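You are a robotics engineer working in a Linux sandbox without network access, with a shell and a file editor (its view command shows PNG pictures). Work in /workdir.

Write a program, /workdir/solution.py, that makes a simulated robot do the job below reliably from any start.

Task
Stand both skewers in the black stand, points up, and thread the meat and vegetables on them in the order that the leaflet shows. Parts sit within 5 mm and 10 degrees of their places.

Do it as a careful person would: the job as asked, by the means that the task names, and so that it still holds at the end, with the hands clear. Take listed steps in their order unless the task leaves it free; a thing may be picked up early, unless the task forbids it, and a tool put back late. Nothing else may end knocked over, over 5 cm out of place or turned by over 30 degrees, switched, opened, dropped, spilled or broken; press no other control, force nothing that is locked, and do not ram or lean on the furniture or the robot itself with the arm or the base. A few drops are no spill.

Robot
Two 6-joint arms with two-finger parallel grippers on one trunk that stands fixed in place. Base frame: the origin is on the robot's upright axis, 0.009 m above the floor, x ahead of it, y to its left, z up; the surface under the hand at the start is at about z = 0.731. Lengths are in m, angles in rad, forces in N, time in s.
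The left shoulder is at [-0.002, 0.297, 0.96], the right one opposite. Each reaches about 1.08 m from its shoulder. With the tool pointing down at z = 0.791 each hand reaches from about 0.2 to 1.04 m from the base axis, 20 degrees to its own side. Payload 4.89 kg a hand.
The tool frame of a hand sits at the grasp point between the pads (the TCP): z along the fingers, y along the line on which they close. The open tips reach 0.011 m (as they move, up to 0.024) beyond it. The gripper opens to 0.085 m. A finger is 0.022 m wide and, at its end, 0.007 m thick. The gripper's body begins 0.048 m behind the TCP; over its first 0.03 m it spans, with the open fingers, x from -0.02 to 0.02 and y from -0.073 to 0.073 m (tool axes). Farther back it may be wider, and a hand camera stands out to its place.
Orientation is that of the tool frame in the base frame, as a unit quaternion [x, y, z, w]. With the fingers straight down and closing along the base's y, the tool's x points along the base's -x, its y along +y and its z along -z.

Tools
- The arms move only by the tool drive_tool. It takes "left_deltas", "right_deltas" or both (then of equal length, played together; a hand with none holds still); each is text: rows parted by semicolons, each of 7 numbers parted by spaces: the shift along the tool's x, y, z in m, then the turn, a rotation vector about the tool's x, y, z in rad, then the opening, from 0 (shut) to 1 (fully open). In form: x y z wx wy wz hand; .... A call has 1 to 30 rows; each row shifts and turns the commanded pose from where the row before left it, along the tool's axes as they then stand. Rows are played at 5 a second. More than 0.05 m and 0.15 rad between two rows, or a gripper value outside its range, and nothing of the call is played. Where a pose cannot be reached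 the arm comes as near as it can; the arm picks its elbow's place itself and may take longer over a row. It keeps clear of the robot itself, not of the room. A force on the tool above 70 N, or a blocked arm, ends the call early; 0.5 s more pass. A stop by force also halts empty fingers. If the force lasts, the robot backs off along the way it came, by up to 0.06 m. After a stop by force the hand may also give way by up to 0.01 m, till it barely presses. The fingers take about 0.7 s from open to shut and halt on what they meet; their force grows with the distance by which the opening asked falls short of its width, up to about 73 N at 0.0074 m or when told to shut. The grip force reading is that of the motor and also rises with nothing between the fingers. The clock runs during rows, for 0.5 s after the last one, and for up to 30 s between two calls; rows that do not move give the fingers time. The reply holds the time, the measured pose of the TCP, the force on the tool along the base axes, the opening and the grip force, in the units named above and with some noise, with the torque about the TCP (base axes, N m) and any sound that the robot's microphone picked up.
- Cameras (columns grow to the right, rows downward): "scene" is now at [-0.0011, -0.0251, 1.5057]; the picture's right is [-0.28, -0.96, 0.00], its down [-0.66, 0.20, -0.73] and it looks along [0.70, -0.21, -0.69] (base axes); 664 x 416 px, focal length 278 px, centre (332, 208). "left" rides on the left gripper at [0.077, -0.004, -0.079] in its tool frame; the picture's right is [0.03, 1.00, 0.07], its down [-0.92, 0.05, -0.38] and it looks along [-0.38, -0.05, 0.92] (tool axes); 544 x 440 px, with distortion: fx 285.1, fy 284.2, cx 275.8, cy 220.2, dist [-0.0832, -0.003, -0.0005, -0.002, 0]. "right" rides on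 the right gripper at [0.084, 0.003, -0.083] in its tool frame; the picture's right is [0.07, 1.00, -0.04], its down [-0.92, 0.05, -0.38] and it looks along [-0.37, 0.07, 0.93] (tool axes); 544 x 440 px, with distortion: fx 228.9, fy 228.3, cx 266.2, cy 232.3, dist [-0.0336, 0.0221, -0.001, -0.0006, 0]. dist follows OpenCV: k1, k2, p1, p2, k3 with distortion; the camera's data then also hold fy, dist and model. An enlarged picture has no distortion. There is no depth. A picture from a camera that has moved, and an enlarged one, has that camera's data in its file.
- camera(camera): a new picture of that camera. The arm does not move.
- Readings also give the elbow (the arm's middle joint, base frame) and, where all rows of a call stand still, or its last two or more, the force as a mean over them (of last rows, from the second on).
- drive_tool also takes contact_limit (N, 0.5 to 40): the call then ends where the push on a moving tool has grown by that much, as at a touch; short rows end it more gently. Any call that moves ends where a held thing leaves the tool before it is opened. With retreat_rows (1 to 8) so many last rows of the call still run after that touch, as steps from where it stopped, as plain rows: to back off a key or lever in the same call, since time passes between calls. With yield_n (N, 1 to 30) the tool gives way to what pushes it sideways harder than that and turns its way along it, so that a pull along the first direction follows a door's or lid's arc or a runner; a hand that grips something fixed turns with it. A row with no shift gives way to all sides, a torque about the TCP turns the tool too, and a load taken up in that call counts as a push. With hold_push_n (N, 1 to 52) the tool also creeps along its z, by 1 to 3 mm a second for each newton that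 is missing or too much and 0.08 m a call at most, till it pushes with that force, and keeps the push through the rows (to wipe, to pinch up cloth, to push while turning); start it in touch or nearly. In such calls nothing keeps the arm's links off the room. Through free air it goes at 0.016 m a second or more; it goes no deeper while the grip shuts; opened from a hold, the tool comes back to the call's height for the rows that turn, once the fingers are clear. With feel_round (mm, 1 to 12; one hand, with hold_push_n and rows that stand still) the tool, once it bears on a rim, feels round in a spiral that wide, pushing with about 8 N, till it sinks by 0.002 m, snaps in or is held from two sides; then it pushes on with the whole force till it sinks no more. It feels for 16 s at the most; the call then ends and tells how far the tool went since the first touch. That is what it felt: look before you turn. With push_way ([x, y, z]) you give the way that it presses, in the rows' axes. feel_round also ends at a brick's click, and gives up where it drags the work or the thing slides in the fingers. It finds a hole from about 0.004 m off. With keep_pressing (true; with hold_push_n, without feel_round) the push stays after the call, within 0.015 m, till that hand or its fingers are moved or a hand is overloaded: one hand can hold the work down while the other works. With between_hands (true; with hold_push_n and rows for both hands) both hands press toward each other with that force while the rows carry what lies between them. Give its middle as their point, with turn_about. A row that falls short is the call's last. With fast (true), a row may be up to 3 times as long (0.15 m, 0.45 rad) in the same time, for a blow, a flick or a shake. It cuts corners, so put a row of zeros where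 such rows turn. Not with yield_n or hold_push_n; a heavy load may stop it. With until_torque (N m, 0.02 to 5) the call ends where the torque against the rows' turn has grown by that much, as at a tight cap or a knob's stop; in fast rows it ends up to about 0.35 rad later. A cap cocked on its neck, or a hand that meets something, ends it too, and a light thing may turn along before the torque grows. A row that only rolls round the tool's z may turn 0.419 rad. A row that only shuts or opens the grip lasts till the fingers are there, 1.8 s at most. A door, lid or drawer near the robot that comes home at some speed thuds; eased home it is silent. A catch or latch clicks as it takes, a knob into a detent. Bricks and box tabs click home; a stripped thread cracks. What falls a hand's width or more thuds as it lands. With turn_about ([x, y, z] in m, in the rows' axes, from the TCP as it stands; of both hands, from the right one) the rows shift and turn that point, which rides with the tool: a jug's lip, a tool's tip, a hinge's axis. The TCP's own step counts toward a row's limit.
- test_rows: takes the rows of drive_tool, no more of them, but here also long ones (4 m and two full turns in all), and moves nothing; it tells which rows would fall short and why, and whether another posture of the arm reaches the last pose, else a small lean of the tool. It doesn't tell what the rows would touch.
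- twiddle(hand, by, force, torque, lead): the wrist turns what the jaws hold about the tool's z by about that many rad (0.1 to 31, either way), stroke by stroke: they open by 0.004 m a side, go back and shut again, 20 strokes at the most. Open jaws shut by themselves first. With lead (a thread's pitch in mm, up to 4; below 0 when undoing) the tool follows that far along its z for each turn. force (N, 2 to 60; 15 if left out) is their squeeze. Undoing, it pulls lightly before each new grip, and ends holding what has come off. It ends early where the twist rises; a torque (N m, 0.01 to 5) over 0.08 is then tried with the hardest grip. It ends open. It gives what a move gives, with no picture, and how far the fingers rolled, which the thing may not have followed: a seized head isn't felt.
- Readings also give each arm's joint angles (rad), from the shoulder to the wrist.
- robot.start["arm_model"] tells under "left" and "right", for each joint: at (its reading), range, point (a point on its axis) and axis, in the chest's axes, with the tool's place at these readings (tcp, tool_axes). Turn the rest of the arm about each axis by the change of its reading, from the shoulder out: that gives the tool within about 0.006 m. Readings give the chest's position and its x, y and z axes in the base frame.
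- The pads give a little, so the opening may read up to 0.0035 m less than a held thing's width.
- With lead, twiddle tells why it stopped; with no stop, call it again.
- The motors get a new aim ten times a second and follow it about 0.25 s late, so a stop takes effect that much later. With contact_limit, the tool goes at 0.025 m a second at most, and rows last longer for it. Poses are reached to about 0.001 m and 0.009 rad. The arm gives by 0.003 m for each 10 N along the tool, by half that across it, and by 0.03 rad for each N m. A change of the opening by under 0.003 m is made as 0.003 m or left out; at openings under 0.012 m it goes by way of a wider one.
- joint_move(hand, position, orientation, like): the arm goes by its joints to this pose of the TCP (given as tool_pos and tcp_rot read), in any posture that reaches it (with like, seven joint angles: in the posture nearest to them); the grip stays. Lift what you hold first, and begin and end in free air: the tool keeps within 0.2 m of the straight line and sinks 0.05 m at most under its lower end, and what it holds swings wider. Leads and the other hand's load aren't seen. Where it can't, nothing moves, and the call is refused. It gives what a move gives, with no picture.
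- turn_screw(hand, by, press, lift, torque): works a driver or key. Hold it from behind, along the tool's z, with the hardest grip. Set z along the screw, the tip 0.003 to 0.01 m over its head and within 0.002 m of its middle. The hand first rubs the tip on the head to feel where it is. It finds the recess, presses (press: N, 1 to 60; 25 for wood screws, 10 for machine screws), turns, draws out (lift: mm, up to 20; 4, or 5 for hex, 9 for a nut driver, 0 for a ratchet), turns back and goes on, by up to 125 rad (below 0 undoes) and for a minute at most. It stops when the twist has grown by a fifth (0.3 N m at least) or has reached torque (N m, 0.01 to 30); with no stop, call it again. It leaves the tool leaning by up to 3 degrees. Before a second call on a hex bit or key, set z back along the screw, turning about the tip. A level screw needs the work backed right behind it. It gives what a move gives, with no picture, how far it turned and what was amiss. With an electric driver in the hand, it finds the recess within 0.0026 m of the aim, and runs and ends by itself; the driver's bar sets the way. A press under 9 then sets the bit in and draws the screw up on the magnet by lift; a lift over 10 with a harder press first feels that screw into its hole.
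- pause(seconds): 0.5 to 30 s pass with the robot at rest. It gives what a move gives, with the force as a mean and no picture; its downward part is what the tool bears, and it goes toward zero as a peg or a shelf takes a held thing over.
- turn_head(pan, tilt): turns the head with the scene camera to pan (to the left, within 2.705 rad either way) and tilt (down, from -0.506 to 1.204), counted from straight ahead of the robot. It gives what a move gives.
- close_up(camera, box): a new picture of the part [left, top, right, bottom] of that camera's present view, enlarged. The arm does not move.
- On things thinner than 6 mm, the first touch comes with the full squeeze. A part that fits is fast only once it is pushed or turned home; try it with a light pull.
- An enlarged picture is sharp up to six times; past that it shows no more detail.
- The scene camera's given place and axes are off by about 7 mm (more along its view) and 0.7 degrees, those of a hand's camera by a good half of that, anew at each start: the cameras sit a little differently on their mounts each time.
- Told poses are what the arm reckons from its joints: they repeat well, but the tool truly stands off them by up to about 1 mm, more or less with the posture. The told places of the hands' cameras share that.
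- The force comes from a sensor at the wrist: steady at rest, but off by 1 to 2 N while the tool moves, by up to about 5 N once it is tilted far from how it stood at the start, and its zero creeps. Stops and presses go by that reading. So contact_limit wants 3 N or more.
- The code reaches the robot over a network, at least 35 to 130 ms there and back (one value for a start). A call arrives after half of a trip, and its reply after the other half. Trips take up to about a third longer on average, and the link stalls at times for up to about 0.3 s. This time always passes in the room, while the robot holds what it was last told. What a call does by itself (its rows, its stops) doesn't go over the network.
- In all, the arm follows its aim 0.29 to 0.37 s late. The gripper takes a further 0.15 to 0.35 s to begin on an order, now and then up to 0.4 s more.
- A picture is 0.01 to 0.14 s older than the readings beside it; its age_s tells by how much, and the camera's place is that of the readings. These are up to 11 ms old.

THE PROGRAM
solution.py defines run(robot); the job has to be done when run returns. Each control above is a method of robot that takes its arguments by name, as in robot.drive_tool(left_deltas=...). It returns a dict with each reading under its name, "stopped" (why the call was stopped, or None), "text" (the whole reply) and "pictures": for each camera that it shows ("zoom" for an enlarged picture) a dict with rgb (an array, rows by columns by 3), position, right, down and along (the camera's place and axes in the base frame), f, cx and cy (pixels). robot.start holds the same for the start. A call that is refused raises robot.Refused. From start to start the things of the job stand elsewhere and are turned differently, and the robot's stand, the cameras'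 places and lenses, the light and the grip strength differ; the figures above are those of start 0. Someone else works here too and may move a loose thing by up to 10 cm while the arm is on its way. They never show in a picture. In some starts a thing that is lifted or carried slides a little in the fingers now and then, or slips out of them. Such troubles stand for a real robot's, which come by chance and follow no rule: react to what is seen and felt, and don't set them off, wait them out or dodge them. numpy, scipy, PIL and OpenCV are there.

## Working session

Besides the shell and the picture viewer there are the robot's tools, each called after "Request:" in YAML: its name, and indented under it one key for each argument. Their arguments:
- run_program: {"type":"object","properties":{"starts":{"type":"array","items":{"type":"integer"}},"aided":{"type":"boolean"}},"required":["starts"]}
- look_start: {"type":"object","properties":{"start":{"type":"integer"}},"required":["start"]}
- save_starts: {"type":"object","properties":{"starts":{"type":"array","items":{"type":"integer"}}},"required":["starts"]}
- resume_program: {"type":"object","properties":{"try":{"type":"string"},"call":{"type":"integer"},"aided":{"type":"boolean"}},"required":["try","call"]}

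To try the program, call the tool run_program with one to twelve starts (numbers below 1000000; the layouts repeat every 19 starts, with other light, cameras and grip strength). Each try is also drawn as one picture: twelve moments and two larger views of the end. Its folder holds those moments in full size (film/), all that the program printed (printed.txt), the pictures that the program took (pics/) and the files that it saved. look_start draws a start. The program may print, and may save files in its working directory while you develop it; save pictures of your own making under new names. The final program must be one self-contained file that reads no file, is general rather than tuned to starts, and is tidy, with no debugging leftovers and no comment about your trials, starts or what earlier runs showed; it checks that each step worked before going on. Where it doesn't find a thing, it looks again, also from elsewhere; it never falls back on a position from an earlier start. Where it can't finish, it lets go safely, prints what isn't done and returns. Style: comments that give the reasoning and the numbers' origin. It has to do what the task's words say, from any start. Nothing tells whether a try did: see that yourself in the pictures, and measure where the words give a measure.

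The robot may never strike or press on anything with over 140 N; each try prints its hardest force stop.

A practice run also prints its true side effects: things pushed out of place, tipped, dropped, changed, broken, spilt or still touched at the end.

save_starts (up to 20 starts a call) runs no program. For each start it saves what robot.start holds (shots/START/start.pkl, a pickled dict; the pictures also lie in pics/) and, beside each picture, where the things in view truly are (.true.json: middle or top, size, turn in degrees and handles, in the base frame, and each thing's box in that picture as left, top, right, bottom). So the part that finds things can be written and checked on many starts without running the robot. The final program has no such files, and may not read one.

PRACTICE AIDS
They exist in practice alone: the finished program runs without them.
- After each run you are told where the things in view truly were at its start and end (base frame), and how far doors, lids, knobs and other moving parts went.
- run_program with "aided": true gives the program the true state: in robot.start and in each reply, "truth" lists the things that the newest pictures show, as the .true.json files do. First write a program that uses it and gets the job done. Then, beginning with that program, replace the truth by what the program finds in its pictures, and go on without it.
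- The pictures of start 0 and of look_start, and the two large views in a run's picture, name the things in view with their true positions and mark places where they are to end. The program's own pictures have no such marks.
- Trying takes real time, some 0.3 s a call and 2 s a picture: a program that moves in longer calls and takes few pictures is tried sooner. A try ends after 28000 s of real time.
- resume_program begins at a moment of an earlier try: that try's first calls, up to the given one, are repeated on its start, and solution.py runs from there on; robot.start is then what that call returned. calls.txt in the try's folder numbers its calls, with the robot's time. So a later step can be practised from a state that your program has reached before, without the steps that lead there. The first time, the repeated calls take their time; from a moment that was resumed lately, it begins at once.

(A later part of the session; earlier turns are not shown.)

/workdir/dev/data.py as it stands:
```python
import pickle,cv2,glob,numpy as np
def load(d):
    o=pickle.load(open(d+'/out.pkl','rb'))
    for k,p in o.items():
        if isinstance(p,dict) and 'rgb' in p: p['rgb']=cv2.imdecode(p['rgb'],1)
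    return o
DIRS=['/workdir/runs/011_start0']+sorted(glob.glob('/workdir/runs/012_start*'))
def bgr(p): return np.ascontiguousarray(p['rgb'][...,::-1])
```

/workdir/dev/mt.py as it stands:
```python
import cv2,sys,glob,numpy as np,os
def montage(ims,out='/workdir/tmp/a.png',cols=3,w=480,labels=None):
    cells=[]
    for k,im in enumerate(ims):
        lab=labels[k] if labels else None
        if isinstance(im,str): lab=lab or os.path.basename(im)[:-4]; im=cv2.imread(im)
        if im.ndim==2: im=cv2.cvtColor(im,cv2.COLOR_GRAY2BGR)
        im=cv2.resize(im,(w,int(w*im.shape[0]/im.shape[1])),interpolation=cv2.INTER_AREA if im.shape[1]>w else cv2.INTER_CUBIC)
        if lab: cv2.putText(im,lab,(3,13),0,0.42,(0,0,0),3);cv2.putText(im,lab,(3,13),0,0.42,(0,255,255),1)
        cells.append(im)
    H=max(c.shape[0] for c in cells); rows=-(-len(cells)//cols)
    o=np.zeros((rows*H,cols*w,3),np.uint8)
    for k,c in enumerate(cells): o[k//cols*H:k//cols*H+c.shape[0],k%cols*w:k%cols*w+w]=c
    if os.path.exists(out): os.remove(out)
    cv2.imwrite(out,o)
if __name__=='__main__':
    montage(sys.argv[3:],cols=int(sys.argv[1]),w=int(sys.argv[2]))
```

View /workdir/tmp/a.png

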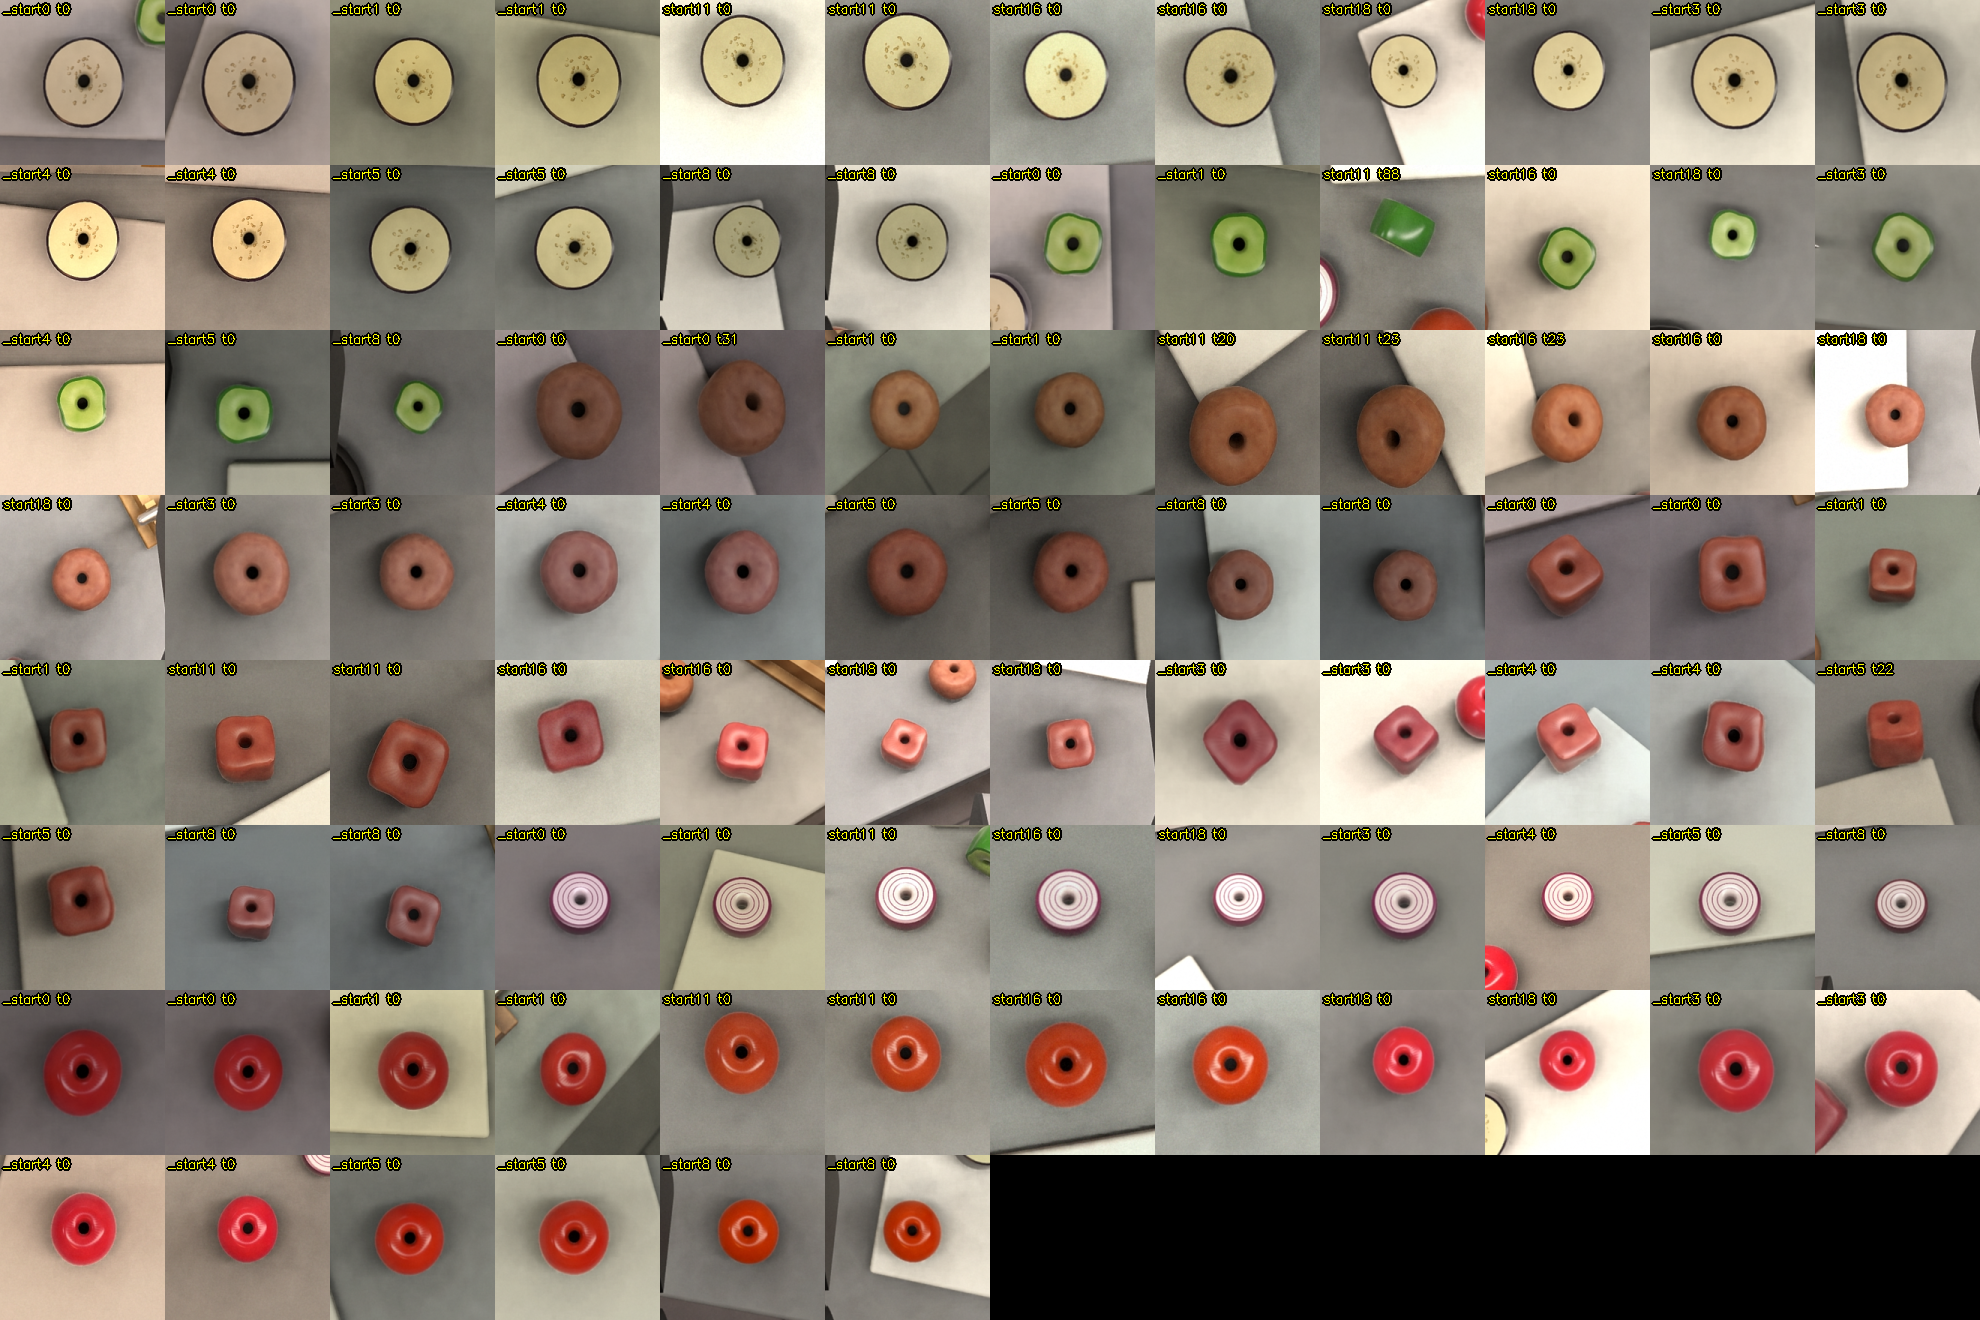

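```bash
cd /workdir; ls runs/008_start0/pics runs/009_start0/pics runs/010_start0/pics | grep png | tr '\n' ' '; cd dev; python mt.py 5 390 $(ls ../runs/009_start0/pics/*.png | head -25)
```

```text
000_left.png 000_right.png 000_scene.png 005_right.png 007_right.png 010_right.png 012_right.png 016_right.png 017_zoom.png 018_zoom.png 022_right.png 023_zoom.png 023_scene.png 033_right.png 050_right.png 051_zoom.png 054_right.png 056_right.png 057_zoom.png 058_zoom.png 062_right.png 063_zoom.png 068_right.png 069_zoom.png 074_right.png 078_right.png 000_left.png 000_right.png 000_scene.png 005_right.png 006_zoom.png 015_right.png 016_zoom.png 032_zoom.png 037_right.png 038_zoom.png 046_right.png 047_zoom.png 063_zoom.png 068_right.png 069_zoom.png 078_right.png 079_zoom.png 095_zoom.png 100_right.png 101_zoom.png 109_right.png 110_zoom.png 126_zoom.png 132_left.png 133_zoom.png 141_left.png 142_zoom.png 157_zoom.png 162_left.png 163_zoom.png 171_left.png 172_zoom.png 186_zoom.png 
```

View /workdir/tmp/a.png

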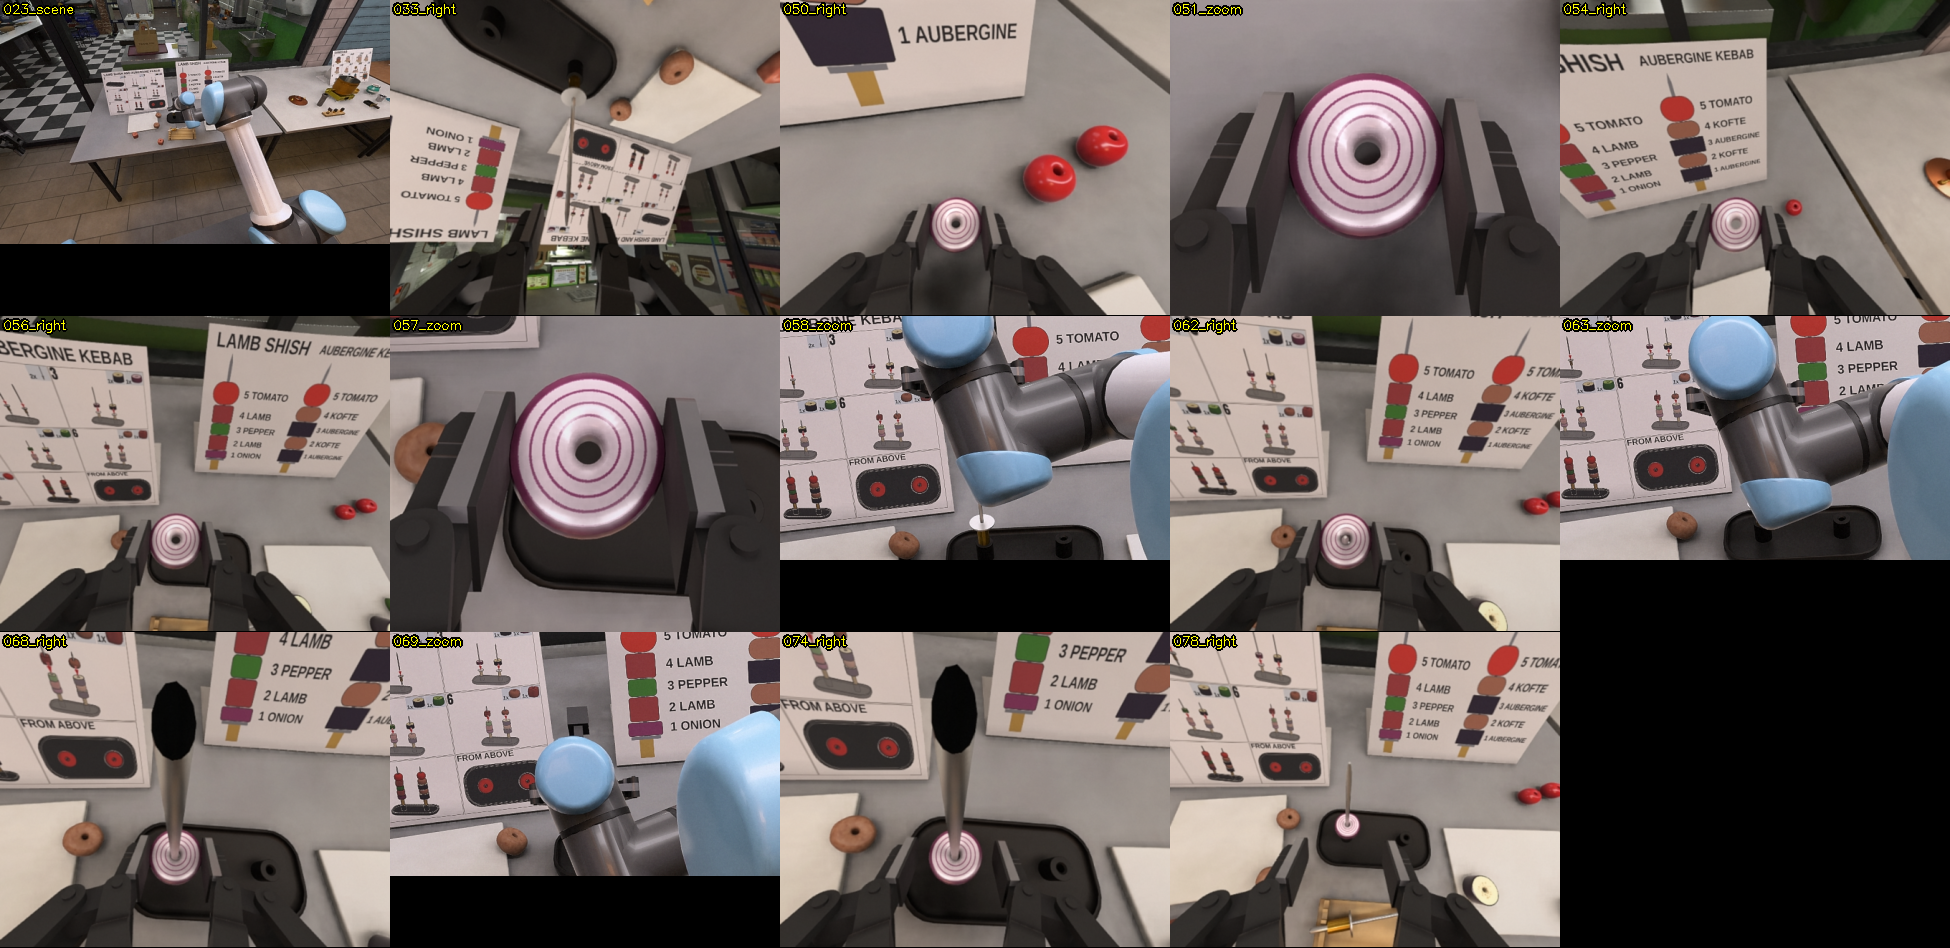

